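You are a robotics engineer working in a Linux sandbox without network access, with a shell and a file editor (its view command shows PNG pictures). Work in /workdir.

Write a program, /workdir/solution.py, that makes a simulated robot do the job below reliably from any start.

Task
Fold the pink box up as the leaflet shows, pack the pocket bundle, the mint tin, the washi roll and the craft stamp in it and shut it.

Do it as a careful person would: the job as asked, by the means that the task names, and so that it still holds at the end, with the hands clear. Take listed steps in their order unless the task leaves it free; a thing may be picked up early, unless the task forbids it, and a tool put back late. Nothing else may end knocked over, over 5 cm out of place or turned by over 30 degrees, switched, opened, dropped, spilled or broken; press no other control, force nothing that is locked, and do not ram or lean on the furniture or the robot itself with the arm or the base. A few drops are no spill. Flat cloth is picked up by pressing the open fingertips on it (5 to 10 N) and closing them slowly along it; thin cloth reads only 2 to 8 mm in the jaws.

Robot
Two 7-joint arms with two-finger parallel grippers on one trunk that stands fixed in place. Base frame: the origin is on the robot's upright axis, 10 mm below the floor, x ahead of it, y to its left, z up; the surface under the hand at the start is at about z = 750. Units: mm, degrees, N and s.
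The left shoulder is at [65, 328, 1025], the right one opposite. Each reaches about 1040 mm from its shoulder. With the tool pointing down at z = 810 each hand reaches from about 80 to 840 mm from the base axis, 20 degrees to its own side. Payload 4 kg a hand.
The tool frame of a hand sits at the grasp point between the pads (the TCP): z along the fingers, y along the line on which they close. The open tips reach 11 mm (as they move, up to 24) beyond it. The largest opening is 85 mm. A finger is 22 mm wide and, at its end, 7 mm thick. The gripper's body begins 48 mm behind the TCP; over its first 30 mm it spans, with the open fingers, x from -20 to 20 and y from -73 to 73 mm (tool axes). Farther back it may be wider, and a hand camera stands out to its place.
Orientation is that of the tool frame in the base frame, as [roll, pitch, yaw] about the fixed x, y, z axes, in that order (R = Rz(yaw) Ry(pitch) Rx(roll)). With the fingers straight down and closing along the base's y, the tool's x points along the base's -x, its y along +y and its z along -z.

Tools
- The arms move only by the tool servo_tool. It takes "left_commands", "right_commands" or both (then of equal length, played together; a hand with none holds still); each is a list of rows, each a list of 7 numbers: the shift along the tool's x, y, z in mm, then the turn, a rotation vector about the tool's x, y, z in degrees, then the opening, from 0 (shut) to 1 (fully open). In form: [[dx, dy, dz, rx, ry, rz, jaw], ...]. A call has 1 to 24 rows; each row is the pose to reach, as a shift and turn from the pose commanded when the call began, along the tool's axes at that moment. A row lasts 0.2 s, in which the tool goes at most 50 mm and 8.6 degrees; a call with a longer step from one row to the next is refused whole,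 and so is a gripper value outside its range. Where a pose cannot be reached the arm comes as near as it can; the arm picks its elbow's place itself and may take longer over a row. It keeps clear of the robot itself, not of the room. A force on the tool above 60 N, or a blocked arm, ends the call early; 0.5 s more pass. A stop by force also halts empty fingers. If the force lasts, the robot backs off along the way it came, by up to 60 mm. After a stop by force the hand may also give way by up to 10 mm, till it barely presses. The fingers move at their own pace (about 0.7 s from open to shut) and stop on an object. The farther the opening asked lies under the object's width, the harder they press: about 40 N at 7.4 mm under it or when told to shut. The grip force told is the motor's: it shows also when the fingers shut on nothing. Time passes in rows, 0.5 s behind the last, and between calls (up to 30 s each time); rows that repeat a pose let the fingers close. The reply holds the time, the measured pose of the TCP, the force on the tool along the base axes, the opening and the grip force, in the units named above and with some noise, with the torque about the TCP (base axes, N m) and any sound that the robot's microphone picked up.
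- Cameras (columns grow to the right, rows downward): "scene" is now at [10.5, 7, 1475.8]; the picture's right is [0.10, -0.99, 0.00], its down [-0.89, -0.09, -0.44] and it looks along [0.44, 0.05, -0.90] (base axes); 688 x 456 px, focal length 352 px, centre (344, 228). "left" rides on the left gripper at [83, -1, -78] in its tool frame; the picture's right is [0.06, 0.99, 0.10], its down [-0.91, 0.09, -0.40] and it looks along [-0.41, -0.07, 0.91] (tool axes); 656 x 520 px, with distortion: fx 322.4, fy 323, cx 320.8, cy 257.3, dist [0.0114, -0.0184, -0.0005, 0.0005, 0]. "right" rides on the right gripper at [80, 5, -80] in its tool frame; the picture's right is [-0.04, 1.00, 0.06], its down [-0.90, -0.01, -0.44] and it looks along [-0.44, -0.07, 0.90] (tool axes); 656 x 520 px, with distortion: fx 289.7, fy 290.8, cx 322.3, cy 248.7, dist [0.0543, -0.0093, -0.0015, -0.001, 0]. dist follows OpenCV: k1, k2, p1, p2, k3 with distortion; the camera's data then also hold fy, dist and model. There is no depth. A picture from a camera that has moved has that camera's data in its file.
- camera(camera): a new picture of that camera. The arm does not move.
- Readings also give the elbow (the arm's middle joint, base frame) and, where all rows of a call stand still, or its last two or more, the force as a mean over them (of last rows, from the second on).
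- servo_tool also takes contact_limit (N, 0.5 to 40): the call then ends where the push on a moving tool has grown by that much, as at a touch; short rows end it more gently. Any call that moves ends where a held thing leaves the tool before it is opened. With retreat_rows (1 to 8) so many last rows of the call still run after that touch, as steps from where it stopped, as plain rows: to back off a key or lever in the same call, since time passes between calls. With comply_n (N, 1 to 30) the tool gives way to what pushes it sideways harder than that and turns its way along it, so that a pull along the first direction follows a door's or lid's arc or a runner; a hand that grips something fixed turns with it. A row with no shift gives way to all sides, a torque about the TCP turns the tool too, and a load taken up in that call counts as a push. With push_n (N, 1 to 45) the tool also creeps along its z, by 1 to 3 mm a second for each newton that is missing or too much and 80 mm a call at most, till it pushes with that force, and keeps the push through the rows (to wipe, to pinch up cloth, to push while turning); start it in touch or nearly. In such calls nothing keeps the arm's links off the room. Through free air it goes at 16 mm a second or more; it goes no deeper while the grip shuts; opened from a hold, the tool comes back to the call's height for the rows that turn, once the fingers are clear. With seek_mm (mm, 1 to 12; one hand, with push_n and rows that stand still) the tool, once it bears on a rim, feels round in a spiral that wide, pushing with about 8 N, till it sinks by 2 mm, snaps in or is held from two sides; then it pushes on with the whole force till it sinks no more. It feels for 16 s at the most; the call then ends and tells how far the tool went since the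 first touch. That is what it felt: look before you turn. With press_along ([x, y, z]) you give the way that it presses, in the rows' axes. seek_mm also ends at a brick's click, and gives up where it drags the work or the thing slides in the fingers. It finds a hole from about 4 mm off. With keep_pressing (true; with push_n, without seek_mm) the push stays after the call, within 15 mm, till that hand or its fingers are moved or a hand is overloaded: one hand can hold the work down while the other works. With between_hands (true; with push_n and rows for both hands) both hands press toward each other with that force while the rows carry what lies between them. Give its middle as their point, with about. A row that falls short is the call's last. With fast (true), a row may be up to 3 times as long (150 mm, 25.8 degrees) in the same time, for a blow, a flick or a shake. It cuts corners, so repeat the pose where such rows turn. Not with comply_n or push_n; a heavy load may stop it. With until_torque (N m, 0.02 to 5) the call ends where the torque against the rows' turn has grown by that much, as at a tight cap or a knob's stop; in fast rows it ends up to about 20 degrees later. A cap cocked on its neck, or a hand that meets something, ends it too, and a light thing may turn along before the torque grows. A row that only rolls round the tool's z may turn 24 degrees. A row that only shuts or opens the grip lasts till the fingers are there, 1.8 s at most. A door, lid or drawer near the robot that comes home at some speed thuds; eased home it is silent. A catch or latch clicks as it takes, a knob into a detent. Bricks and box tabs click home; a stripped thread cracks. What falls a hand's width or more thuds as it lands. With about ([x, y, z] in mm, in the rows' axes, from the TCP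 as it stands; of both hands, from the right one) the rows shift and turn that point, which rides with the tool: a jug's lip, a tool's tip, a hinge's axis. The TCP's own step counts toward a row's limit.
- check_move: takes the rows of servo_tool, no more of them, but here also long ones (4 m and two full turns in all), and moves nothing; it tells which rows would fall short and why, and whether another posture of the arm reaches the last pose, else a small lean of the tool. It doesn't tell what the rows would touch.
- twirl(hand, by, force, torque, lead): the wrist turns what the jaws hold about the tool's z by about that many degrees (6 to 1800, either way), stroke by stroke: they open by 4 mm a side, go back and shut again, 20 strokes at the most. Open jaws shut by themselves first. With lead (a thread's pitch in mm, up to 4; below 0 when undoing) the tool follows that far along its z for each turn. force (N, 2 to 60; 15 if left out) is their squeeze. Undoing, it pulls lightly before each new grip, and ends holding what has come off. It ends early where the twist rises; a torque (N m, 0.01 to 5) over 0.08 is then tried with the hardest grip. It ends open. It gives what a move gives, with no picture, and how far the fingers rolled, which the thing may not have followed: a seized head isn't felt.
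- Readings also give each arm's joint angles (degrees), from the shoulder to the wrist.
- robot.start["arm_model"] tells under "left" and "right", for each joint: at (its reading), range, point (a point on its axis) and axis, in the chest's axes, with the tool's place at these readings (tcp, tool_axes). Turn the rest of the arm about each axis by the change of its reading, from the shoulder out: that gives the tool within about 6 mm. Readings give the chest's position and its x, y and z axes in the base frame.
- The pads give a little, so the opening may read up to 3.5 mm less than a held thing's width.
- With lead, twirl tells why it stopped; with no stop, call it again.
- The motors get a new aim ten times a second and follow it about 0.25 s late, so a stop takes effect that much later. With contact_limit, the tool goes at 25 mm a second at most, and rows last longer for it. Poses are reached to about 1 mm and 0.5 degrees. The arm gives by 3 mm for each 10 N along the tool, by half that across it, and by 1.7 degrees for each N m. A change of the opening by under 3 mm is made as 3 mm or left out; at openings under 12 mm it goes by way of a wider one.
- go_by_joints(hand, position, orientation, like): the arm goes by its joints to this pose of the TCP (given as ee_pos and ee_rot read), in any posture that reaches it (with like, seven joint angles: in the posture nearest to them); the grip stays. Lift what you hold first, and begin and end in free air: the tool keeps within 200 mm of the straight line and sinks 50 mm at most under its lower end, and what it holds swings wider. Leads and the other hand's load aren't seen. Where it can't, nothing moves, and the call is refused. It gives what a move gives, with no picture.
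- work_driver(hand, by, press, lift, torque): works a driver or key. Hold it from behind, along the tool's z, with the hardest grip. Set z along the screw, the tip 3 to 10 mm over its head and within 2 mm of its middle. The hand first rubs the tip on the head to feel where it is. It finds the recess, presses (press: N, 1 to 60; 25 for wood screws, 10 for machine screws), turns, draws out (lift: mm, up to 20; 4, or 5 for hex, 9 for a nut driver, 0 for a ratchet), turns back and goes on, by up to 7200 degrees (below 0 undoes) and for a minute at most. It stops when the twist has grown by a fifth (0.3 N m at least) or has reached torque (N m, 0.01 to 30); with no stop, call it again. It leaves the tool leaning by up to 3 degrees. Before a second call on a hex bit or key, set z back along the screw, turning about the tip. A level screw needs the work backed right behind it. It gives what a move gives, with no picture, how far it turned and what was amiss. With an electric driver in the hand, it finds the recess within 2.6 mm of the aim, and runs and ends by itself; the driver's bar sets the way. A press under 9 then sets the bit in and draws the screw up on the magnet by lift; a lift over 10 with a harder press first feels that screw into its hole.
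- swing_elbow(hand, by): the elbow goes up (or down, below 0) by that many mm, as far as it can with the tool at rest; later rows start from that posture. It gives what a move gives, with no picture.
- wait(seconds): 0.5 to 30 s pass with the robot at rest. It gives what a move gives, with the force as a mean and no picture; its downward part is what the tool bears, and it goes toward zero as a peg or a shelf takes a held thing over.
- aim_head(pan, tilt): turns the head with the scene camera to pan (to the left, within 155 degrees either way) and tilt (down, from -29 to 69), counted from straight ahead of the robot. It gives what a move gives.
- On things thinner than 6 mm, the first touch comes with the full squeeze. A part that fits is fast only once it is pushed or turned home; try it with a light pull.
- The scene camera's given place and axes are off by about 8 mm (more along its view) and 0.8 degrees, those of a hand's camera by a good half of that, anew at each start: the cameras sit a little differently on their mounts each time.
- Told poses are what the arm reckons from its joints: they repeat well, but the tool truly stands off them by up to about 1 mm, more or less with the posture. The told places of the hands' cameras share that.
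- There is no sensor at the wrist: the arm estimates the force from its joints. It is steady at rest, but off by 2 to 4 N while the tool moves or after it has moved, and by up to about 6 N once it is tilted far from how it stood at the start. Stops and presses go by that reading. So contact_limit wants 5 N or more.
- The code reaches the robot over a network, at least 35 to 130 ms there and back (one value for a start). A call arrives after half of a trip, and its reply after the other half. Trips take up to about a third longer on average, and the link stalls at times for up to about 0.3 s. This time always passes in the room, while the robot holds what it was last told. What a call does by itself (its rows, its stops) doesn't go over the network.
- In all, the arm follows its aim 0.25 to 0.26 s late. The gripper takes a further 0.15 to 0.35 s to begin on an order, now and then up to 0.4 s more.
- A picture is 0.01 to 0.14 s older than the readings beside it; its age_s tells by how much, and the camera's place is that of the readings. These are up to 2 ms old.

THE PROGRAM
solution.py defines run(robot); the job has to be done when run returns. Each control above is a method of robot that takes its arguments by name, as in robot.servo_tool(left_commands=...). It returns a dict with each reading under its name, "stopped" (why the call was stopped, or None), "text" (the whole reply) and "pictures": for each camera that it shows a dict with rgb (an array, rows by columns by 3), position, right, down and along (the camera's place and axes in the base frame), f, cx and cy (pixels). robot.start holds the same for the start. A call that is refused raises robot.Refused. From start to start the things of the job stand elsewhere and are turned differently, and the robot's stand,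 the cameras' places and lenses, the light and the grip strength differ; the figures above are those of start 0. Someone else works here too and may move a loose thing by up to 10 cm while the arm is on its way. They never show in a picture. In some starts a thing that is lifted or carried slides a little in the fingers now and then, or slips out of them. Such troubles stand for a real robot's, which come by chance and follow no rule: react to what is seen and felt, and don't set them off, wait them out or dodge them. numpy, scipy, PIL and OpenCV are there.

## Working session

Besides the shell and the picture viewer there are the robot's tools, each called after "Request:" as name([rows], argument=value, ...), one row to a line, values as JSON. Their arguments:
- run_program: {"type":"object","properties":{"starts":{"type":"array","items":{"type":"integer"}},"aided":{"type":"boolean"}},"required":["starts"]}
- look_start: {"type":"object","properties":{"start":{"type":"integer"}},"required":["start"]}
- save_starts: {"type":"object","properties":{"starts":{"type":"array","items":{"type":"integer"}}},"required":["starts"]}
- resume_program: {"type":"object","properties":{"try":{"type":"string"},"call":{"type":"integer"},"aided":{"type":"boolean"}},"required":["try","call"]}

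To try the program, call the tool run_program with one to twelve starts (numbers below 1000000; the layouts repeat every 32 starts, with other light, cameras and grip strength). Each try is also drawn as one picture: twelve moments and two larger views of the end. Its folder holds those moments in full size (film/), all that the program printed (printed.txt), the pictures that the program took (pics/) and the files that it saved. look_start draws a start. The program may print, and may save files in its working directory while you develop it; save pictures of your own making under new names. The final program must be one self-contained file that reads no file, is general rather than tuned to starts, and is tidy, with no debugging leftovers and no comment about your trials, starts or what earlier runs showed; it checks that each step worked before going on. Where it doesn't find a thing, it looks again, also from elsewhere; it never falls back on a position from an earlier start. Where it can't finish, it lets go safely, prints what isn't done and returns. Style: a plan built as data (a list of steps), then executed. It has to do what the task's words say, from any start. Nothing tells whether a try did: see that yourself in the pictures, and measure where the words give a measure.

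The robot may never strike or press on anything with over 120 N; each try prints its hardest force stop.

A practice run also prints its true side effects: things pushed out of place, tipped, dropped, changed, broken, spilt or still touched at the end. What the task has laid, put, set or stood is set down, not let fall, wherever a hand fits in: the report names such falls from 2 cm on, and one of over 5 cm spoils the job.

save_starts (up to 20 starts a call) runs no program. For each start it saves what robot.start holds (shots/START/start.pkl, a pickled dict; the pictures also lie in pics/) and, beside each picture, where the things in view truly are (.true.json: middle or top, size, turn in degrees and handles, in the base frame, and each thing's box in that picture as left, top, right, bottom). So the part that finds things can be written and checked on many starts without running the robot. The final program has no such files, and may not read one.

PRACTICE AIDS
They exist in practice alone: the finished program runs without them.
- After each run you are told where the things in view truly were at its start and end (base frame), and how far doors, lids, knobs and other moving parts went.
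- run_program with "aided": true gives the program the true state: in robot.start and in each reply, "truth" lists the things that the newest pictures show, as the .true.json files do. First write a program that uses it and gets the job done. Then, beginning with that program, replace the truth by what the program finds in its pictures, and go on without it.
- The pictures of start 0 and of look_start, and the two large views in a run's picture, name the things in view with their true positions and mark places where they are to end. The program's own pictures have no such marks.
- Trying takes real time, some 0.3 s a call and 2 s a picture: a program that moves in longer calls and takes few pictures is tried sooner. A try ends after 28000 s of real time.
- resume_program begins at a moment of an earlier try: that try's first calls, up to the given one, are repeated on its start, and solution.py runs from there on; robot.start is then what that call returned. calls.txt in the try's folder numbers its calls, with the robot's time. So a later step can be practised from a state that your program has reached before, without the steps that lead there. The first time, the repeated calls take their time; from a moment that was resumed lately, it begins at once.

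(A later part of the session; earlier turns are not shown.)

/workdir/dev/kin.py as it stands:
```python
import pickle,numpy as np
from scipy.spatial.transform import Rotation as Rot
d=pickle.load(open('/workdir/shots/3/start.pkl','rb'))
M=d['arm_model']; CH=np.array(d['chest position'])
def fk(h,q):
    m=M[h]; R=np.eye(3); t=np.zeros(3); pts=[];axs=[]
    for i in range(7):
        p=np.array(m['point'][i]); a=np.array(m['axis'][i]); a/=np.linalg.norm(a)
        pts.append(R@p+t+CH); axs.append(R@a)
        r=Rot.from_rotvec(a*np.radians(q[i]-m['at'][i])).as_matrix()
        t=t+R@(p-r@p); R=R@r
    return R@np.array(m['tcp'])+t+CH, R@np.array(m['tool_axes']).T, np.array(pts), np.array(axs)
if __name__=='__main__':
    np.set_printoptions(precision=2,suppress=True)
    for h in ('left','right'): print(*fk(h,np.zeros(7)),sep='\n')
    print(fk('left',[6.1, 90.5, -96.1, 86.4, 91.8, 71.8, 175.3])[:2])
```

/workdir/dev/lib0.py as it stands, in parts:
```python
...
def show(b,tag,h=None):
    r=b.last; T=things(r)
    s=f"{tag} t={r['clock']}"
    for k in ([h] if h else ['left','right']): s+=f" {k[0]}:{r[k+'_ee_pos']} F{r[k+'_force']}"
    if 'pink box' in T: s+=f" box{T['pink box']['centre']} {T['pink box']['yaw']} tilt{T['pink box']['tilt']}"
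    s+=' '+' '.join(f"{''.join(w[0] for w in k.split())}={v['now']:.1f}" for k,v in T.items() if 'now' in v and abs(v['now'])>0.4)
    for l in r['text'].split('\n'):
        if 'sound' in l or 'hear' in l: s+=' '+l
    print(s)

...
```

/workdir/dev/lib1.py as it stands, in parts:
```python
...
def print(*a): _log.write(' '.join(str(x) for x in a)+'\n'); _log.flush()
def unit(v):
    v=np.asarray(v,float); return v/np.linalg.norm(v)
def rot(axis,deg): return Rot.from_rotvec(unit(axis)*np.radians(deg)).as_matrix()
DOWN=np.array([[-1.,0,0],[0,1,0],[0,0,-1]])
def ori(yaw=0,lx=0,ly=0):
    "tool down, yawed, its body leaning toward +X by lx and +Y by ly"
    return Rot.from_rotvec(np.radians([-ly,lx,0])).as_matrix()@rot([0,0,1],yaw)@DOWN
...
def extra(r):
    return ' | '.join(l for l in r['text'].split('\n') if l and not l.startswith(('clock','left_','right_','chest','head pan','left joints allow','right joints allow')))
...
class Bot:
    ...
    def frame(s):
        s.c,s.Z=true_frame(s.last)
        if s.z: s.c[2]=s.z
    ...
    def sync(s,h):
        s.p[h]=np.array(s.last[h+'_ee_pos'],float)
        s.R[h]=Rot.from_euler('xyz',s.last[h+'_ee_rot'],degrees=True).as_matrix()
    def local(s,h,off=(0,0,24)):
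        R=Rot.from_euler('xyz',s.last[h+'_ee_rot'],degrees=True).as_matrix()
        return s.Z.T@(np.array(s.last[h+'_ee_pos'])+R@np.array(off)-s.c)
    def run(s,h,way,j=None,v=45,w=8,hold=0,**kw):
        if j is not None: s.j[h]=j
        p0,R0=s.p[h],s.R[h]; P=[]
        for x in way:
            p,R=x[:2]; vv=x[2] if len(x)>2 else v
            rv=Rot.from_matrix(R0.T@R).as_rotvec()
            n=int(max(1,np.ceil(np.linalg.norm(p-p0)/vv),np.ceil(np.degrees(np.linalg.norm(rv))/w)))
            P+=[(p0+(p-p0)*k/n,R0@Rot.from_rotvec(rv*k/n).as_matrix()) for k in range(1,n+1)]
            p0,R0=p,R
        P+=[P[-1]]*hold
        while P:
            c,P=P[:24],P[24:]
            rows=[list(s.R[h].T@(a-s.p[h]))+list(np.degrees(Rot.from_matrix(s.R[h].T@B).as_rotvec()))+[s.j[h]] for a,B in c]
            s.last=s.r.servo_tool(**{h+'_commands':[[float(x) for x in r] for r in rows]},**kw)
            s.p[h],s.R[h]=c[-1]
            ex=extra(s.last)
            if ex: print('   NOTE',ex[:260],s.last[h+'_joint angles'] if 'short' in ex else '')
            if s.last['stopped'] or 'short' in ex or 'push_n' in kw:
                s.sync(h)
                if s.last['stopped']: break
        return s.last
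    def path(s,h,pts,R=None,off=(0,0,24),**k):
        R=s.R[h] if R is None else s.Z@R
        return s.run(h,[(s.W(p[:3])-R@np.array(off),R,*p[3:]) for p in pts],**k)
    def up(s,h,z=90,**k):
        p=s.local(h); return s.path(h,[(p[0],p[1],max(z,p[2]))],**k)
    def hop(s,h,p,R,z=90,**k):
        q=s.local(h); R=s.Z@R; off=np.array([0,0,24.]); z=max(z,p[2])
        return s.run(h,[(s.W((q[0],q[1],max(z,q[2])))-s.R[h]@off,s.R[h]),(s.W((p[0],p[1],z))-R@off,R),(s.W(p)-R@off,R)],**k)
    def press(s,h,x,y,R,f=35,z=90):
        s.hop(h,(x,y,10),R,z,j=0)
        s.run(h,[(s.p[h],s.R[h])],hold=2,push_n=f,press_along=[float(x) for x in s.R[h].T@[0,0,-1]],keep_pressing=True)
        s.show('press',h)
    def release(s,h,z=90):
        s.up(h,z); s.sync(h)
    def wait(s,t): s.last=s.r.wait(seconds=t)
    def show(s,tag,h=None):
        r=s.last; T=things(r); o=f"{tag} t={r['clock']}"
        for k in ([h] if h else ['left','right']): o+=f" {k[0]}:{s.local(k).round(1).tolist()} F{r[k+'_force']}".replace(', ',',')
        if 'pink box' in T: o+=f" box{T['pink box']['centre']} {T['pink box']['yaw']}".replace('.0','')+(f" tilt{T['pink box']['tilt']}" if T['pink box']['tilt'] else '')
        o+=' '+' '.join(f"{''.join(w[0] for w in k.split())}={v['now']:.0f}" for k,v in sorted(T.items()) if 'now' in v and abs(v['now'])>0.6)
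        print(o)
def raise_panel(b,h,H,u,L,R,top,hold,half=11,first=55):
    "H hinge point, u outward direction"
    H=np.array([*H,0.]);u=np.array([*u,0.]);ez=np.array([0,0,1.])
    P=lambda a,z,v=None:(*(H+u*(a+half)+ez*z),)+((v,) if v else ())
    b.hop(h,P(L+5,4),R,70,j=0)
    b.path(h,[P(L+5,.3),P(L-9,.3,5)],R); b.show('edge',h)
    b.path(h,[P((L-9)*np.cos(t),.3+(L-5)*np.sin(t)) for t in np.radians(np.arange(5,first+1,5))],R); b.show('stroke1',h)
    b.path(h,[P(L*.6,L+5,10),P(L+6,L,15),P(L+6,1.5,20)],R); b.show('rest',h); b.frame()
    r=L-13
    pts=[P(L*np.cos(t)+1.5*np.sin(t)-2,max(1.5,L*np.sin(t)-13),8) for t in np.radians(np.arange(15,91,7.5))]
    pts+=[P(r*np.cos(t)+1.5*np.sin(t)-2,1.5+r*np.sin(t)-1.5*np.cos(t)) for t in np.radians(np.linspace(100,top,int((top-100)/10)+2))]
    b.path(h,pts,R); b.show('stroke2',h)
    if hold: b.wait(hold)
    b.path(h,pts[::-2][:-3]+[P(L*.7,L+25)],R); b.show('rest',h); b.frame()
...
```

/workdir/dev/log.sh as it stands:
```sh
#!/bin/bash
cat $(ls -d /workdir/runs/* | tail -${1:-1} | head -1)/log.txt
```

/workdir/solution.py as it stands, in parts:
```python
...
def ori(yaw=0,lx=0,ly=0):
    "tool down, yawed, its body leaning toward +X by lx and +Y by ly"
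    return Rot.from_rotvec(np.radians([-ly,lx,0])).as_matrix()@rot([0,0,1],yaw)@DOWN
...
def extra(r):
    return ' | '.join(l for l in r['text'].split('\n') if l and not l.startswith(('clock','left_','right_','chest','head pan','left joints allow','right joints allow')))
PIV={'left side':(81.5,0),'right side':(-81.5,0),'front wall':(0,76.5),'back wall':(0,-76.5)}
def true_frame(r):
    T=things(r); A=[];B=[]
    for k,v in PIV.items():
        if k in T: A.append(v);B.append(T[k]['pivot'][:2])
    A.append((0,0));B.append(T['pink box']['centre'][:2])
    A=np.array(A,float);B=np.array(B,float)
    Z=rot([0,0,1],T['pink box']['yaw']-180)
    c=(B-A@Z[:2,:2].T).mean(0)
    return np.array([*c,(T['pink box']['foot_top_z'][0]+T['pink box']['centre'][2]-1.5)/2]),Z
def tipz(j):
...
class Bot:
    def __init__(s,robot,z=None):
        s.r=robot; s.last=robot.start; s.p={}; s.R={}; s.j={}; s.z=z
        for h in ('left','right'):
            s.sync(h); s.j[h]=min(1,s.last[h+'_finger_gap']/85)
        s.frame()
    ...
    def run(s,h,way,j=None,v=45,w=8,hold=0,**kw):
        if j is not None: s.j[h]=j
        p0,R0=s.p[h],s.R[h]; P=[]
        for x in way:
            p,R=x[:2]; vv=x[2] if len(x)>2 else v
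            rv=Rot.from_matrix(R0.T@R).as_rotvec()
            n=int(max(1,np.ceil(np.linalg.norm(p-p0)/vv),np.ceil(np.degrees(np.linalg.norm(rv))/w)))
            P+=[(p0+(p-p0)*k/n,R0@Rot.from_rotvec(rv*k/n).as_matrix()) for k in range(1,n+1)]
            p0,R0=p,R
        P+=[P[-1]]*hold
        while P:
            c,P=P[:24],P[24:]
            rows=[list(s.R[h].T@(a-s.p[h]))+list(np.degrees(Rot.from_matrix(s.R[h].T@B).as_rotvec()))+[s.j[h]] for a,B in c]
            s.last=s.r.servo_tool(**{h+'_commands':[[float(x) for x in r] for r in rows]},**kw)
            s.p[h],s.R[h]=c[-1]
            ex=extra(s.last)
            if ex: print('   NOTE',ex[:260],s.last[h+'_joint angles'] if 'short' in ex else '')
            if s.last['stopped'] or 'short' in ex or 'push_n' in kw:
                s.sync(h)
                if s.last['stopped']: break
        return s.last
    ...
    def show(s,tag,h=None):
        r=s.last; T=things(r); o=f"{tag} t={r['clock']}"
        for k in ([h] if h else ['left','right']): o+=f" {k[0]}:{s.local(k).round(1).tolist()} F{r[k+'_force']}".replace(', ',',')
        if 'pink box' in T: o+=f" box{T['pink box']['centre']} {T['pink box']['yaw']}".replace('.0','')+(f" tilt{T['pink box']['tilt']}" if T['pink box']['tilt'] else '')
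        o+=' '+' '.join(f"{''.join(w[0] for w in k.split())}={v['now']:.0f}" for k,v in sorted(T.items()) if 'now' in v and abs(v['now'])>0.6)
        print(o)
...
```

View /workdir/v/m0.png

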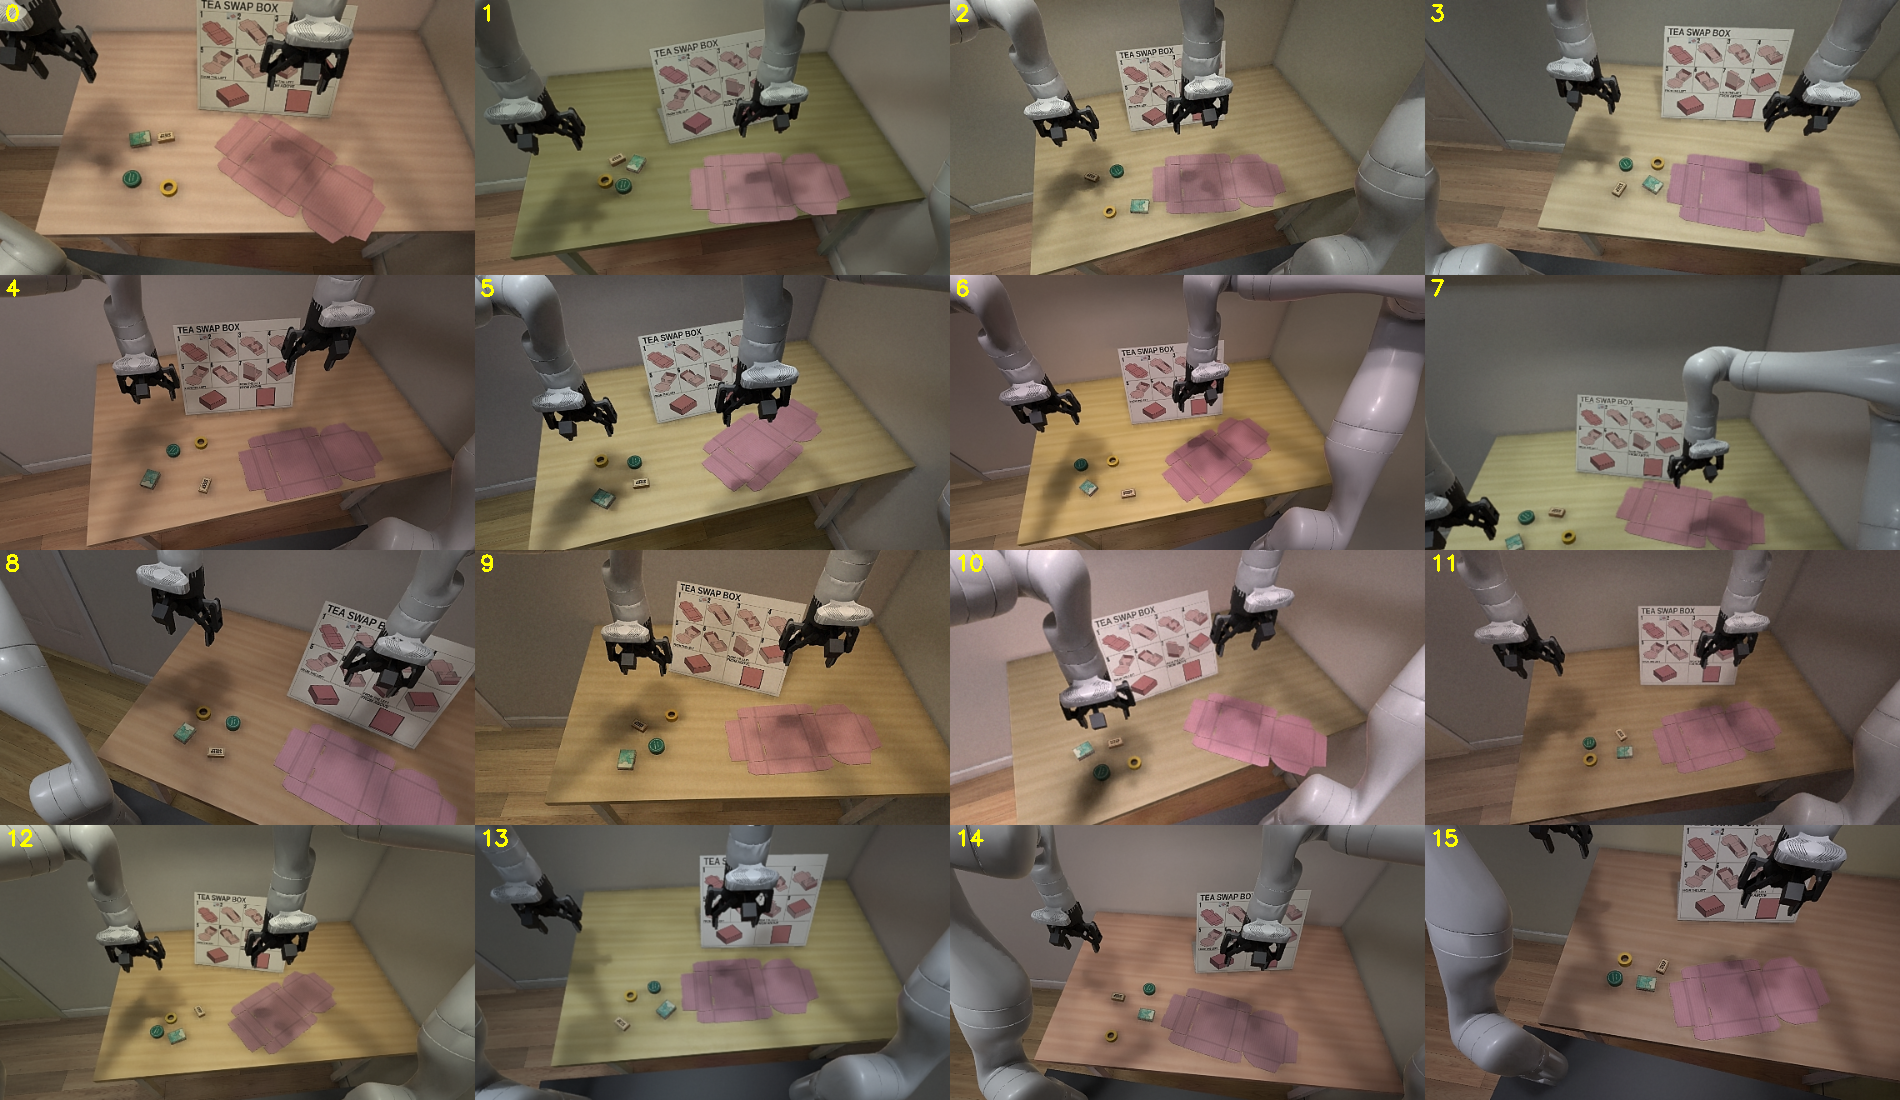

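```bash
cd /workdir && python3 - <<'E'
s=open('dev/lib1.py').read()
s=s[:s.index('def raise_panel')]
s=s.replace("DOWN=np.array([[-1.,0,0],[0,1,0],[0,0,-1]])","DOWN=np.array([[1.,0,0],[0,-1,0],[0,0,-1]])")
s=s.replace("""            ex=extra(s.last)
""","""            ex=extra(s.last)
            _dat.write(json.dumps([h,s.p[h].tolist(),s.last[h+'_ee_pos'],s.last[h+'_force'],s.last[h+'_joint angles']])+'\\n'); _dat.flush()
""").replace("def unit(v)","_dat=open('dat.txt','w')\ndef unit(v)")
a=s.index("    def press(s"); b=s.index("    def release(")
s=s[:a]+'''    def F(s,h): return s.Z.T@np.array(s.last[h+'_force'])
    def cmd(s,h,off=(0,0,24)): return s.Z.T@(s.p[h]+s.R[h]@np.array(off)-s.c)
    def nudge(s,h,d,**k): return s.path(h,[s.cmd(h)+d],**k)
    def press(s,h,x,y,R,f=35,z=90):
        s.hop(h,(x,y,10),R,z,j=0)
        s.path(h,[(x,y,3-f/5,4)])
        for i in range(3):
            e=f-s.F(h)[2]
            if e<3: break
            s.nudge(h,np.array([0,0,-e/3.])+.3*s.F(h)*[1,1,0])
        s.show('press',h)
    def home(s,h,p):
        s.last=s.r.go_by_joints(hand=h,position=p,orientation=[180,0,0],like=[0,20,0,90,0,70,0]); s.sync(h)
        print(h,s.last[h+'_joint angles'],s.last['clock'])
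    def look(s,cam='scene'):
        s.last=s.r.camera(camera=cam)
'''+s[b:]
s=s.replace("s.up(h,z); s.sync(h)","s.up(h,z)").replace("{v['now']:.0f}","{v['now']:.1f}")
open('dev/lib2.py','w').write(s)
E
cat dev/lib2.py > solution.py; cat >> solution.py <<'E'
def lift_edge(b,h,H,u,L,R,force=20,half=11,angles=(5,10,15,20,25,30,35,40,50,60),step=2.5):
    H=np.array([*H,0.]);u=np.array([*u,0.]);ez=np.array([0,0,1.])
    P=lambda a,z: H+u*(a+half)+ez*z
    b.hop(h,P(L+5,4),R,70,j=0)
    b.path(h,[P(L+5,-.5),P(L-5,-.5)],R,v=4); b.show('edge',h)
    for i in range(4):
        F=b.F(h); e=force-F@u; z=b.local(h)[2]
        if e<2 and z<.6: break
        b.nudge(h,-u*e*.5+ez*(-max(0,z-.1)+max(0,F[2]-4)*.3),v=4); b.show('load',h)
    r=(b.cmd(h)-H)@u-half; z0=b.cmd(h)[2]; print('r',r,z0)
    a0=0
    for a in angles:
        b.path(h,[P(r*np.cos(t),z0+r*np.sin(t)) for t in np.radians(np.arange(a0+step,a+.1,step))],R); a0=a
        b.show(f'a{a}',h)
        if b.F(h)@u<3: break
    b.path(h,[P(L*.7,L+5),P(L+6,L)],R,v=8); b.show('rest',h); b.frame()
def run(robot):
    b=Bot(robot,735.8)
    b.home('left',[400,250,1000]); b.home('right',[400,-500,1000])
    b.look(); b.frame()
    b.press('left',25,30,ori(0,5,25),f=42)
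    lift_edge(b,'right',(-81.5,0),(-1,0),49,ori(0))
    b.hop('right',(-100,-170,90),ori())
    b.release('left',20)
    b.press('left',-25,30,ori(0,-5,25),z=20,f=42)
    b.hop('right',(147,-130,90),ori())
    lift_edge(b,'right',(81.5,0),(1,0),49,ori(0))
E
```

```text
(no output)
```

Request:
run_program(starts=[3], aided=true)

```text
start 3: the program crashed; ended at 15 s after 3 calls; force stops 0; side effects: none; picture: runs/016_start3/film.png
truly, at the start (base frame, mm): pink box middle [444.0, -170.0, 737.0], turned 177.0 degrees; pocket bundle middle [429.0, 64.0, 745.0], turned -117.0 degrees; pink box inside top [444.0, -172.0, 739.0], turned 177.0 degrees; mint tin middle [495.0, 166.0, 745.0], turned 39.0 degrees; washi roll middle [515.0, 58.0, 745.0], turned 25.0 degrees; craft stamp middle [398.0, 171.0, 746.0], turned 159.0 degrees; pink box back wall middle [439.0, -272.0, 737.0], turned to -0.0 degrees (shut 90.0, open 0.0); pink box left back ear middle [545.0, -276.0, 737.0], turned to 0.0 degrees (shut 90.0, open 0.0); pink box left side middle [550.0, -176.0, 737.0], turned to -0.0 degrees (shut 90.0, open 0.0); pink box lid middle [434.0, -368.0, 737.0], turned to 0.0 degrees (shut 90.0, open 0.0); pink box left lid wing middle [530.0, -375.0, 737.0], turned to 0.0 degrees (shut 90.0, open 0.0); pink box right back ear middle [333.0, -266.0, 737.0], turned to 0.0 degrees (shut 90.0, open 0.0); pink box right side middle [338.0, -165.0, 737.0], turned to -0.0 degrees (shut 90.0, open 0.0); pink box right lid wing middle [338.0, -366.0, 737.0], turned to 0.0 degrees (shut 90.0, open 0.0); pink box front wall middle [449.0, -69.0, 737.0], turned to -0.0 degrees (shut 90.0, open 0.0); pink box left front ear middle [554.0, -73.0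, 737.0], turned to -0.0 degrees (shut 90.0, open 0.0)
truly, at the end (base frame, mm): pink box middle [444.0, -170.0, 737.0], turned 177.0 degrees; pocket bundle middle [429.0, 64.0, 745.0], turned -117.0 degrees; pink box inside top [444.0, -172.0, 739.0], turned 177.0 degrees; mint tin middle [495.0, 166.0, 745.0], turned 39.0 degrees; washi roll middle [515.0, 58.0, 745.0], turned 25.0 degrees; craft stamp middle [398.0, 171.0, 746.0], turned 159.0 degrees; pink box lid flap middle [430.0, -459.0, 737.0], turned to 0.0 degrees (shut 90.0, open 0.0); pink box lid middle [434.0, -368.0, 737.0], turned to 0.0 degrees (shut 90.0, open 0.0); pink box right lid wing middle [338.0, -366.0, 737.0], turned to 0.0 degrees (shut 90.0, open 0.0); pink box left lid wing middle [530.0, -375.0, 737.0], turned to 0.0 degrees (shut 90.0, open 0.0); pink box back wall middle [439.0, -272.0, 737.0], turned to -0.0 degrees (shut 90.0, open 0.0); pink box right back ear middle [333.0, -266.0, 737.0], turned to 0.0 degrees (shut 90.0, open 0.0); pink box left back ear middle [545.0, -276.0, 737.0], turned to 0.0 degrees (shut 90.0, open 0.0); pink box inner wall middle [451.0, -14.0, 737.0], turned to 0.0 degrees (shut 90.0, open 0.0); pink box wall top middle [450.0, -41.0, 737.0], turned to -0.0 degrees (shut 90.0, open 0.0); pink box right front ear middle [343.0, -63.0, 737.0], turned to -0.0 degrees (shut 90.0, open 0.0)
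truly, parts that move: pink box back wall turns from 90 (shut) to 0 (open) degrees: -0 at the start, -0 to -0 on the way, -0 at the end; pink box left back ear turns from 90 (shut) to 0 (open) degrees: 0 at the start, 0 to 0 on the way, 0 at the end; pink box left side turns from 90 (shut) to 0 (open) degrees: -0 at the start, -0 to -0 on the way, -0 at the end; pink box lid turns from 90 (shut) to 0 (open) degrees: 0 at the start, 0 to 0 on the way, 0 at the end; pink box left lid wing turns from 90 (shut) to 0 (open) degrees: 0 at the start, 0 to 0 on the way, 0 at the end; pink box right back ear turns from 90 (shut) to 0 (open) degrees: 0 at the start, 0 to 0 on the way, 0 at the end; pink box right side turns from 90 (shut) to 0 (open) degrees: -0 at the start, -0 to -0 on the way, -0 at the end; pink box right lid wing turns from 90 (shut) to 0 (open) degrees: 0 at the start, 0 to 0 on the way, 0 at the end
Traceback (most recent call last):
  File "solution.py", line 121, in run
    b.press('left',25,30,ori(0,5,25),f=42)
    ~~~~~~~^^^^^^^^^^^^^^^^^^^^^^^^^^^^^^^
  File "solution.py", line 80, in press
    s.hop(h,(x,y,10),R,z,j=0)
    ~~~~~^^^^^^^^^^^^^^^^^^^^
  File "solution.py", line 74, in hop
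    q=s.local(h); R=s.Z@R; off=np.array([0,0,24.]); z=max(z,p[2])
  File "solution.py", line 44, in local
    R=Rot.from_euler('xyz',s.last[h+'_ee_rot'],degrees=True).as_matrix()
                           ~~~~~~^^^^^^^^^^^^^
KeyError: 'left_ee_rot'
```

```bash
cd /workdir && dev/log.sh
```

```text
left [3.9, 9.2, -10.9, 105.7, 2.0, 65.3, -15.2] 9.0
right [-26.3, 12.7, 0.8, 100.9, -0.3, 66.6, 27.2] 15.2
```

```bash
cd /workdir && sed -i 's/s.last=s.r.camera(camera=cam)/s.last={**s.last,**s.r.camera(camera=cam)}/' dev/lib2.py solution.py
```

```text
(no output)
```

Request:
run_program(starts=[3], aided=true)

```text
start 3: the program ran to its end; ended at 78 s after 50 calls; force stops 0; side effects: swap box is still touched; picture: runs/017_start3/film.png
truly, at the start (base frame, mm): pink box middle [444.0, -170.0, 737.0], turned 177.0 degrees; pocket bundle middle [429.0, 64.0, 745.0], turned -117.0 degrees; pink box inside top [444.0, -172.0, 739.0], turned 177.0 degrees; mint tin middle [495.0, 166.0, 745.0], turned 39.0 degrees; washi roll middle [515.0, 58.0, 745.0], turned 25.0 degrees; craft stamp middle [398.0, 171.0, 746.0], turned 159.0 degrees; pink box back wall middle [439.0, -272.0, 737.0], turned to -0.0 degrees (shut 90.0, open 0.0); pink box left back ear middle [545.0, -276.0, 737.0], turned to 0.0 degrees (shut 90.0, open 0.0); pink box left side middle [550.0, -176.0, 737.0], turned to -0.0 degrees (shut 90.0, open 0.0); pink box lid middle [434.0, -368.0, 737.0], turned to 0.0 degrees (shut 90.0, open 0.0); pink box left lid wing middle [530.0, -375.0, 737.0], turned to 0.0 degrees (shut 90.0, open 0.0); pink box right back ear middle [333.0, -266.0, 737.0], turned to 0.0 degrees (shut 90.0, open 0.0); pink box right side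 middle [338.0, -165.0, 737.0], turned to -0.0 degrees (shut 90.0, open 0.0); pink box right lid wing middle [338.0, -366.0, 737.0], turned to 0.0 degrees (shut 90.0, open 0.0); pink box front wall middle [449.0, -69.0, 737.0], turned to -0.0 degrees (shut 90.0, open 0.0); pink box left front ear middle [554.0, -73.0, 737.0], turned to -0.0 degrees (shut 90.0, open 0.0)
truly, at the end (base frame, mm): pink box middle [450.0, -171.0, 737.0], turned 179.0 degrees; pocket bundle middle [429.0, 64.0, 745.0], turned -117.0 degrees; pink box inside top [450.0, -173.0, 739.0], turned 179.0 degrees; mint tin middle [495.0, 166.0, 745.0], turned 39.0 degrees; washi roll middle [515.0, 58.0, 745.0], turned 25.0 degrees; craft stamp middle [398.0, 171.0, 746.0], turned 159.0 degrees; pink box front wall middle [452.0, -70.0, 737.0], turned to 0.1 degrees (shut 90.0, open 0.0); pink box left side middle [555.0, -173.0, 744.0], turned to 16.7 degrees (shut 90.0, open 0.0); pink box right side middle [345.0, -169.0, 743.0], turned to 14.5 degrees (shut 90.0, open 0.0); pink box wall top middle [452.0, -42.0, 737.0], turned to -0.0 degrees (shut 90.0, open 0.0); pink box right front ear middle [347.0, -66.0, 743.0], turned to 0.1 degrees (shut 90.0, open 0.0); pink box inner wall middle [453.0, -14.0, 737.0], turned to -0.0 degrees (shut 90.0, open 0.0); pink box left back ear middle [553.0, -274.0, 744.0], turned to 0.0 degrees (shut 90.0, open 0.0); pink box left front ear middle [557.0, -70.0, 744.0], turned to 0.1 degrees (shut 90.0, open 0.0); pink box back wall middle [448.0, -272.0, 737.0], turned to 0.0 degrees (shut 90.0, open 0.0); pink box right back ear middle [343.0, -269.0, 743.0], turned to 0.0 degrees (shut 90.0, open 0.0)
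truly, parts that move: pink box back wall turns from 90 (shut) to 0 (open) degrees: -0 at the start, -0 to -0 on the way, 0 at the end; pink box left back ear turns from 90 (shut) to 0 (open) degrees: 0 at the start, 0 to 0 on the way, 0 at the end; pink box left side turns from 90 (shut) to 0 (open) degrees: -0 at the start, -0 to 37.1 on the way, 16.7 at the end; pink box lid turns from 90 (shut) to 0 (open) degrees: 0 at the start, 0 to 0 on the way, -0 at the end; pink box left lid wing turns from 90 (shut) to 0 (open) degrees: 0 at the start, 0 to 0 on the way, 0 at the end; pink box right back ear turns from 90 (shut) to 0 (open) degrees: 0 at the start, 0 to 0 on the way, 0 at the end; pink box right side turns from 90 (shut) to 0 (open) degrees: -0 at the start, -0 to 33.9 on the way, 14.5 at the end; pink box right lid wing turns from 90 (shut) to 0 (open) degrees: 0 at the start, 0 to 0 on the way, 0 at the end
```

```bash
cd /workdir && dev/log.sh
```

```text
left [3.8, 9.1, -10.7, 105.7, 2.0, 65.3, -15.4] 9.0
right [-24.2, 12.5, 3.1, 101.1, -0.7, 66.3, 27.8] 15.2
press t=23.3 l:[24.3,28.3,3.4] F[-4.0,4.7,35.4] box[444, -171, 737] 177 
edge t=29.7 r:[-141.3,-0.7,0.0] F[-9.4,0.5,4.6] box[444, -171, 737] 177 
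load t=30.7 r:[-138.5,-2.1,0.0] F[-13.4,-0.1,5.3] box[447, -171, 737] 178 
load t=31.5 r:[-136.7,-2.8,0.0] F[-15.2,-1.3,6.7] box[449, -171, 737] 178 
load t=32.3 r:[-134.9,-3.2,0.0] F[-15.2,-1.3,4.4] box[451, -171, 737] 179 
load t=33.1 r:[-133.0,-3.5,0.0] F[-16.7,-2.4,5.2] box[453, -171, 737] 179 
r 30.505976072604383 0.9999999999998862
a5 t=34.1 r:[-132.6,-3.6,1.7] F[-15.2,-1.1,1.5] box[453, -171, 737] 179 rs=1.7
a10 t=35.1 r:[-132.5,-3.7,4.0] F[-15.0,-3.3,1.5] box[453, -171, 737] 179 rs=4.5
a15 t=36.1 r:[-132.1,-3.9,7.0] F[-15.2,-1.9,0.9] box[453, -171, 737] 179 rs=7.7
a20 t=37.1 r:[-130.0,-4.2,9.5] F[-15.2,-2.7,0.9] box[454, -171, 737] 179 rs=10.8
a25 t=38.1 r:[-129.7,-4.3,11.3] F[-15.2,-3.1,0.9] box[454, -171, 737] 179 rs=13.0
a30 t=39.1 r:[-128.9,-4.4,14.4] F[-15.1,-3.1,0.1] box[454, -171, 737] 179 rs=16.8
a35 t=40.1 r:[-128.1,-4.4,16.7] F[-15.8,-2.9,1.6] box[455, -171, 737] 179 rs=19.4
a40 t=41.1 r:[-127.3,-4.3,18.7] F[-17.2,-3.4,2.7] box[455, -171, 737] 179 rs=22.1
a50 t=42.5 r:[-124.6,-4.3,24.0] F[-19.4,-1.6,5.9] box[455, -171, 737] 179 rs=29.0
a60 t=43.9 r:[-121.2,-4.5,27.9] F[-21.6,-1.4,10.9] box[456, -171, 737] 179 rs=33.9
rest t=46.3 r:[-145.8,0.0,49.3] F[0.9,-0.4,3.1] box[456, -171, 737] 179 rs=14.5
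press t=54.5 l:[-26.4,28.8,4.0] F[-4.0,4.8,35.8] box[452, -170, 737] 180 rs=14.5
edge t=60.4 r:[138.0,-1.5,0.3] F[0.7,-0.4,2.8] box[452, -170, 737] 180 rs=14.5
load t=61.6 r:[137.4,-1.2,3.3] F[11.6,-0.8,2.0] box[452, -170, 737] 180 ls=3.8 rs=14.5
load t=62.6 r:[137.0,-1.6,2.0] F[16.8,-1.1,3.0] box[452, -170, 737] 180 ls=2.0 rs=14.5
load t=63.4 r:[137.1,-1.9,0.5] F[17.6,-2.0,3.0] box[452, -170, 737] 180 rs=14.5
load t=64.2 r:[136.2,-2.8,0.2] F[18.8,-2.9,2.9] box[451, -170, 737] 179 rs=14.5
r 27.383966355741876 -6.234175093221097
a5 t=65.2 r:[135.8,-2.9,2.2] F[18.7,-4.2,2.7] box[451, -171, 737] 179 ls=2.2 rs=14.5
a10 t=66.2 r:[135.6,-2.9,4.0] F[19.1,-4.3,2.5] box[451, -171, 737] 179 ls=4.4 rs=14.5
a15 t=67.2 r:[135.0,-3.2,6.9] F[19.5,-4.2,1.2] box[451, -171, 737] 179 ls=7.7 rs=14.5
a20 t=68.2 r:[134.7,-3.1,9.1] F[19.5,-4.6,2.5] box[451, -171, 737] 179 ls=10.4 rs=14.5
a25 t=69.2 r:[134.0,-3.4,11.1] F[20.1,-4.7,2.2] box[450, -171, 737] 179 ls=13.1 rs=14.5
a30 t=70.2 r:[133.4,-3.5,13.6] F[20.5,-5.3,2.3] box[450, -171, 737] 179 ls=16.0 rs=14.5
a35 t=71.2 r:[132.2,-3.8,16.7] F[20.8,-4.5,3.2] box[450, -171, 737] 179 ls=19.9 rs=14.5
a40 t=72.2 r:[131.3,-3.6,19.3] F[20.9,-4.9,3.9] box[450, -171, 737] 179 ls=23.1 rs=14.5
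a50 t=73.7 r:[128.7,-3.7,24.8] F[20.9,-5.3,6.6] box[450, -171, 737] 179 ls=30.1 rs=14.5
a60 t=75.0 r:[125.2,-3.9,29.8] F[20.5,-4.8,10.6] box[450, -171, 737] 179 ls=37.1 rs=14.5
rest t=77.6 r:[149.4,-0.4,49.3] F[-0.7,-1.3,1.2] box[450, -171, 737] 179 ls=16.7 rs=14.5
```

```bash
cd /workdir && cat > dev/fitc.py <<'E'
import sys,json,glob; sys.path.insert(0,'dev')
from kin import *
np.set_printoptions(precision=2,suppress=True,linewidth=150)
A=[];B=[];FF=[]
for f in sys.argv[1:]:
  for l in open(f):
    h,c,p,F,q=json.loads(l); F=np.array(F); d=np.array(p)-c
    tcp,R,pts,ax=fk(h,q)
    J=np.cross(ax,tcp-pts).T; Jt=np.cross(ax,tcp+24*R[:,2]-pts).T
    z=R[:,2]
    cols=[(J[:,g]@Jt[:,g].T)/1e6 for g in ([0,1,2,3],[4,5,6])]+[np.outer(z,z),np.eye(3)-np.outer(z,z)]
    A.append(np.array([c_@(F-[0,-1*(h=='right'),2*(h=='right')]) for c_ in cols]).T);B.append(d);FF.append(F)
x=np.linalg.lstsq(np.vstack(A),np.hstack(B),rcond=None)[0]; print(x)
for a,b,F in zip(A,B,FF): print(F,b,b-a@x)
E
python3 dev/fitc.py runs/017_start3/dat.txt
```

```text
[1.13 1.52 0.31 0.15]
[-0.2  0.4 -0.6] [-1.49 -1.66  0.34] [-1.23 -2.04  0.95]
[-3.2  3.9 13.1] [-0.99 -1.46  9.44] [-1.36 -0.91  0.76]
[-6.7  7.7 26.9] [-0.13 -2.53 18.77] [-0.7  -1.18  0.94]
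[-5.6  6.7 33.7] [ 1.78 -4.64 23.6 ] [-1.28 -1.34 -0.06]
[-4.   4.7 35.4] [ 3.46 -6.65 26.07] [-1.25 -1.84  0.32]
[ 0.9 -0.5  2.5] [1.2  0.74 0.  ] [ 0.44  0.23 -0.35]
[-9.4  0.5  4.6] [-4.49 -0.34  0.5 ] [1.42 0.36 0.41]
[-13.4  -0.1   5.3] [-6.98 -1.56  0.32] [1.77 0.16 0.47]
[-15.2  -1.3   6.7] [-8.38 -2.09 -0.07] [ 1.71  0.54 -0.18]
[-15.2  -1.3   4.4] [-9.02 -2.46 -0.88] [ 1.36  0.3  -0.02]
[-16.7  -2.4   5.2] [-9.56 -2.74 -1.  ] [ 2.    0.84 -0.18]
[-15.2  -1.1   1.5] [-9.28 -2.83 -1.96] [ 1.41 -0.02  0.13]
[-15.   -3.3   1.5] [-9.53 -2.91 -2.3 ] [ 1.38  1.12 -0.04]
[-15.2  -1.9   0.9] [-9.7  -3.08 -1.9 ] [1.16 0.2  0.55]
[-15.2  -2.7   0.9] [-8.4  -3.44 -1.93] [2.6  0.26 0.61]
[-15.2  -3.1   0.9] [-9.12 -3.49 -2.59] [ 1.93  0.42 -0.01]
[-15.1  -3.1   0.1] [-9.55 -3.52 -1.85] [1.51 0.4  1.08]
[-15.8  -2.9   1.6] [-10.07  -3.55  -1.8 ] [1.24 0.23 0.6 ]
[-17.2  -3.4   2.7] [-10.89  -3.36  -1.91] [1.33 0.82 0.26]
[-19.4  -1.6   5.9] [-11.95  -3.36  -0.37] [ 1.08 -0.2   0.66]
[-21.6  -1.4  10.9] [-12.9   -3.44   0.48] [ 0.97 -0.52 -0.31]
[ 0.9 -0.4  3.1] [ 1.7  -0.02  0.3 ] [ 0.87 -0.6  -0.34]
[ 0.1 -0.8  0. ] [ 0.95 -0.17  0.4 ] [ 1.21 -0.27  1.26]
[ 1.3  0.3 -1.3] [-1.81  0.08  0.54] [-2.88 -0.67  1.34]
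[1.1 0.3 0.6] [-1.18 -0.8   1.04] [-2.46 -1.01  0.38]
[-2.9  4.2 12.7] [-1.48 -1.    9.44] [-1.94 -0.8   1.45]
[-5.2  8.1 27.4] [-0.61 -2.16 18.9 ] [-2.55 -1.19  1.21]
[-5.3  8.  34.9] [ 0.95 -4.39 23.67] [-2.56 -1.7   0.36]
[-4.   4.8 35.8] [ 2.44 -6.69 26.04] [-2.23 -1.72  1.03]
[-0.4 -1.1  1.4] [ 0.59 -0.45  1.2 ] [ 0.99 -0.36  1.74]
[ 0.6 -0.4  3.6] [ 1.02 -0.84  0.4 ] [ 0.17 -1.51 -1.02]
[ 0.7 -0.4  2.8] [ 1.52 -1.42  0.8 ] [ 0.81 -2.   -0.05]
[11.6 -0.8  2. ] [ 9.97 -1.39  4.  ] [ 1.43 -0.88  0.42]
[16.8 -1.1  3. ] [13.56 -1.86  5.91] [ 0.85 -0.9   0.01]
[17.6 -2.   3. ] [15.15 -2.19  6.32] [ 1.77 -0.38  0.25]
[18.8 -2.9  2.9] [15.43 -3.11  6.43] [ 1.11 -0.43  0.17]
[18.7 -4.2  2.7] [15.14 -3.11  6.05] [0.93 0.78 0.09]
[19.1 -4.3  2.5] [15.25 -3.11  5.48] [ 0.84  0.91 -0.43]
[19.5 -4.2  1.2] [15.07 -3.42  6.05] [0.78 0.65 0.97]
[19.5 -4.6  2.5] [15.49 -3.34  5.97] [0.83 0.96 0.02]
[20.1 -4.7  2.2] [15.7  -3.65  5.76] [ 0.74  0.79 -0.11]
[20.5 -5.3  2.3] [16.2  -3.77  6.14] [0.93 1.23 0.16]
[20.8 -4.5  3.2] [16.29 -3.99  7.23] [0.66 0.21 0.46]
[20.9 -4.9  3.9] [16.84 -3.82  7.93] [0.97 0.69 0.7 ]
[20.9 -5.3  6.6] [17.51 -3.98 10.06] [0.97 0.6  1.03]
[20.5 -4.8 10.6] [17.92 -4.25 12.32] [ 0.7  -0.52  0.6 ]
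[-0.7 -1.3  1.2] [ 1.92 -0.33  0.3 ] [ 2.59 -0.04  1.13]
```

```bash
cd /workdir && cat > dev/lib2.py <<'E'
import numpy as np, cv2, pickle, json
from scipy.spatial.transform import Rotation as Rot
_log=open('log.txt','w')
def print(*a): _log.write(' '.join(str(x) for x in a)+'\n'); _log.flush()
def V(*a): return np.array(a,float)
EX,EY,EZ=np.eye(3)
def sin(a): return np.sin(np.radians(a))
def cos(a): return np.cos(np.radians(a))
def unit(v):
    v=np.asarray(v,float); return v/np.linalg.norm(v)
def rot(axis,deg): return Rot.from_rotvec(unit(axis)*np.radians(deg)).as_matrix()
def span(a,b,step): return np.linspace(a,b,int(np.ceil(abs(b-a)/step))+1)
DOWN=np.diag([1.,-1,-1])
def ori(yaw=0,lx=0,ly=0):
    "tool down, yawed, its body leaning toward +X by lx and +Y by ly"
    return Rot.from_rotvec(np.radians([-ly,lx,0])).as_matrix()@rot([0,0,1],yaw)@DOWN
def things(r):
    t=r.get('truth',[]); t=t['things'] if isinstance(t,dict) else t
    return {x['name'].replace('pink box ',''):x for x in t}
def extra(r):
    return ' | '.join(l for l in r['text'].split('\n') if l and not l.startswith(('clock','left_','right_','chest','head pan','left joints allow','right joints allow')))
PIV={'left side':(81.5,0),'right side':(-81.5,0),'front wall':(0,76.5),'back wall':(0,-76.5)}
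def true_frame(r):
    T=things(r); A=[];B=[]
    for k,v in PIV.items():
        if k in T: A.append(v);B.append(T[k]['pivot'][:2])
    A.append((0,0));B.append(T['pink box']['centre'][:2])
    A=np.array(A,float);B=np.array(B,float)
    Z=rot([0,0,1],T['pink box']['yaw']-180)
    c=(B-A@Z[:2,:2].T).mean(0)
    return np.array([*c,(T['pink box']['foot_top_z'][0]+T['pink box']['centre'][2]-1.5)/2]),Z
def tipz(j):
    return -33.2+np.sqrt(57.5**2-(42.7*j-5.7)**2)
JP=np.array([[60.1,329.9,896.3],[60.1,335.3,1024.7],[60.1,341.6,1235.1],[60,335.2,1445.4],[60,328.9,1653.8],[60,328.6,1759.8],[60,328.5,1927.3],[60,328.4,2069.3]])
JA=np.array([[0,0,-1],[0,1,0],[0,0,1],[0,1,0],[0,0,1],[0,1,0],[0,0,1.]])
def give(h,q):
    R=np.eye(3);t=np.zeros(3);P=[];A=[]
    for p,a,x in zip(JP,JA,q):
        P.append(R@p+t);A.append(R@a); r=rot(a,x); t=t+R@(p-r@p); R=R@r
    tip=R@(JP[7]+24*EZ)+t; J=np.cross(A,tip-np.array(P)).T/1000; z=R[:,2]
    C=J@np.diag([1.1]*4+[1.5]*3)@J.T+.15*np.eye(3)+.16*np.outer(z,z)
    M=np.diag([1,1 if h=='left' else -1,1])
    return M@C@M
class Bot:
    def __init__(s,robot,z=None):
        s.r=robot; s.last=robot.start; s.p={}; s.R={}; s.j={}; s.z=z
        if 'left_ee_pos' not in s.last: s.wait(.5)
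        for h in ('left','right'):
            s.sync(h); s.j[h]=min(1,max(0,s.last[h+'_finger_gap']/85)); s.j[h]*=s.j[h]>.02
        if 'pink box' not in things(s.last): s.look()
        s.frame()
    def frame(s):
        s.c,s.Z=true_frame(s.last)
        if s.z: s.c[2]=s.z
    def W(s,p): return s.c+s.Z@np.array(p,float)
    def sync(s,h):
        s.p[h]=np.array(s.last[h+'_ee_pos'],float)
        s.R[h]=Rot.from_euler('xyz',s.last[h+'_ee_rot'],degrees=True).as_matrix()
    def local(s,h):
        R=Rot.from_euler('xyz',s.last[h+'_ee_rot'],degrees=True).as_matrix()
        return s.Z.T@(np.array(s.last[h+'_ee_pos'])+R[:,2]*tipz(np.clip(s.last[h+'_finger_gap']/85,0,1))-s.c)
    def F(s,h): return s.Z.T@np.array(s.last[h+'_force'])
    def cmd(s,h): return s.Z.T@(s.p[h]+s.R[h][:,2]*tipz(s.j[h])-s.c)
    def rows(s,h,way,v=45,w=8):
        "way: dicts p (tip middle, box frame), R, f (force exerted), g (gap mm), v"
        C=give(h,s.last[h+'_joint angles']); p0,R0,j0=s.p[h],s.R[h],s.j[h]; P=[]
        for x in way:
            if not isinstance(x,dict): x=dict(p=x)
            R=s.Z@x['R'] if x.get('R') is not None else R0; j=x['g']/85 if 'g' in x else j0
            p=s.W(x['p'])-R[:,2]*tipz(j)+C@s.Z@np.array(x.get('f',(0,0,0)),float) if 'p' in x else p0
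            rv=Rot.from_matrix(R0.T@R).as_rotvec()
            n=int(max(x.get('n',1),np.ceil(np.linalg.norm(p-p0)/x.get('v',v)),np.ceil(np.degrees(np.linalg.norm(rv))/w)))
            P+=[(p0+(p-p0)*k/n,R0@Rot.from_rotvec(rv*k/n).as_matrix(),j) for k in range(1,n+1)]
            p0,R0,j0=p,R,j
        return P
    def play(s,PP,**kw):
        n=max(len(P) for P in PP.values()); PP={h:P+[P[-1]]*(n-len(P)) for h,P in PP.items()}
        for i in range(0,n,24):
            a={}
            for h,P in PP.items():
                c=P[i:i+24]
                a[h+'_commands']=[[float(x) for x in [*(s.R[h].T@(p-s.p[h])),*np.degrees(Rot.from_matrix(s.R[h].T@B).as_rotvec()),j]] for p,B,j in c]
                s.p[h],s.R[h],s.j[h]=c[-1]
            s.last=s.r.servo_tool(**a,**kw)
            ex=extra(s.last)
            if ex: print('   NOTE',ex[:260],[s.last[h+'_joint angles'] for h in PP] if 'short' in ex else '')
            if s.last['stopped'] or 'short' in ex or 'push_n' in kw:
                for h in PP: s.sync(h)
                if s.last['stopped']: break
    def go(s,h,*way,v=45,w=8,**kw): s.play({h:s.rows(h,way,v,w)},**kw)
    def up(s,h,z=90):
        p=s.local(h); s.go(h,dict(p=p,v=8),(p[0],p[1],max(z,p[2])))
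    def hop(s,h,p,R,z=90,g=0):
        q=s.local(h); z=max(z,p[2])
        s.go(h,dict(p=q,v=8),(q[0],q[1],max(z,q[2])),dict(p=(p[0],p[1],z),R=R,g=g),dict(p=p,v=30))
    def press(s,h,x,y,R,f=35,z=90):
        s.hop(h,(x,y,10),R,z)
        s.go(h,dict(p=(x,y,3),v=4),dict(p=(x,y,3),f=(0,0,-f),v=5))
        s.show('press',h)
    def home(s,h,p):
        s.last=s.r.go_by_joints(hand=h,position=p,orientation=[180,0,0],like=[0,20,0,90,0,70,0]); s.sync(h)
    def look(s,cam='scene'): s.last={**s.last,**s.r.camera(camera=cam)}
    def wait(s,t): s.last=s.r.wait(seconds=t)
    def ang(s,k): return things(s.last)[k]['now']
    def show(s,tag,h=None):
        r=s.last; T=things(r); o=f"{tag} t={r['clock']:.0f}"
        for k in ([h] if h in('left','right') else ['left','right'] if h else []): o+=f" {k[0]}:{s.local(k).round(1).tolist()} F{s.F(k).round().astype(int).tolist()}".replace(', ',',')+(f" g{r[k+'_finger_gap']}" if r[k+'_finger_gap']>1 else '')
        if 'pink box' in T: o+=f" box{T['pink box']['centre']} {T['pink box']['yaw']}".replace('.0','').replace(', ',',')+(f" tilt{T['pink box']['tilt']}" if T['pink box']['tilt'] else '')
        A={''.join(w[0] for w in k.split()):v['now'] for k,v in sorted(T.items()) if 'now' in v}
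        old=getattr(s,'old',{}); ch={k:v for k,v in A.items() if abs(v-old.get(k,0))>.9}; s.old={**old,**ch}
        print(o+' '+' '.join(f"{k}={v:.0f}" for k,v in ch.items()))
def lift_edge(b,h,H,u,L,R,force=14,half=11,top=50,T=4.5):
    H=V(*H,0);u=V(*u,0)
    P=lambda a,z: H+u*(a+half)+EZ*z
    b.hop(h,P(L+6,4),R,70)
    b.go(h,P(L+5,-.5),dict(p=P(L,0),f=-2*EZ),dict(p=P(L,0),f=-force*u-2*EZ),v=4); b.show('edge',h)
    L1=(b.local(h)-H)@u-half
    way=[]
    for a in span(0,top,3):
        d=u*cos(a)+EZ*sin(a); n=EZ*cos(a)-u*sin(a)
        way.append(dict(p=P(L1-L,0)+L*d,f=-force*d+min(T,T*a/14)*n))
    b.go(h,*way); b.show('stroke1',h)
    b.go(h,P(L*cos(top)+3,L*sin(top)+5),P(L+6,L*sin(top)),P(L+6,2),v=12); b.show('rest'); b.frame()
def fold_over(b,h,H,u,L,top,hold,half=11,T=4):
    H=V(*H,0);u=V(*u,0)
    P=lambda a,z: H+u*(a+half)+EZ*z
    r=L-13
    way=[dict(p=P(L*cos(a)+1.5*sin(a),max(1.5,L*sin(a)-13)),f=-T*u) for a in span(15,90,7.5)]
    way+=[dict(p=P(r*cos(a)+1.5*sin(a),1.5+r*sin(a)-1.5*cos(a)),f=T*L/r*(EZ*cos(a)-u*sin(a))) for a in span(90,top,10)[1:]]
    b.go(h,*way); b.show('stroke2',h)
    if hold: b.wait(hold); b.show('held',h)
    b.go(h,*[x['p'] for x in way[:6:-2]],P(L*.6,L+20)); b.show('rest'); b.frame()
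E
cat dev/lib2.py > solution.py; cat >> solution.py <<'E'
def run(robot):
    b=Bot(robot,735.8)
    b.press('left',25,30,ori(0,5,20),f=36)
    lift_edge(b,'right',(-81.5,0),(-1,0),49,ori(0))
    fold_over(b,'right',(-81.5,0),(-1,0),49,130,30)
    b.hop('right',(-100,-170,90),ori()); b.show('w')
    b.press('left',-25,30,ori(0,-5,20),z=15,f=36)
    b.hop('right',(147,-130,90),ori())
    lift_edge(b,'right',(81.5,0),(1,0),49,ori(0))
    fold_over(b,'right',(81.5,0),(1,0),49,150,3)
    for t in (2,5,10,30):
        b.wait(t); b.show('w')
    b.up('left',100); b.look()
E
```

```text
(no output)
```

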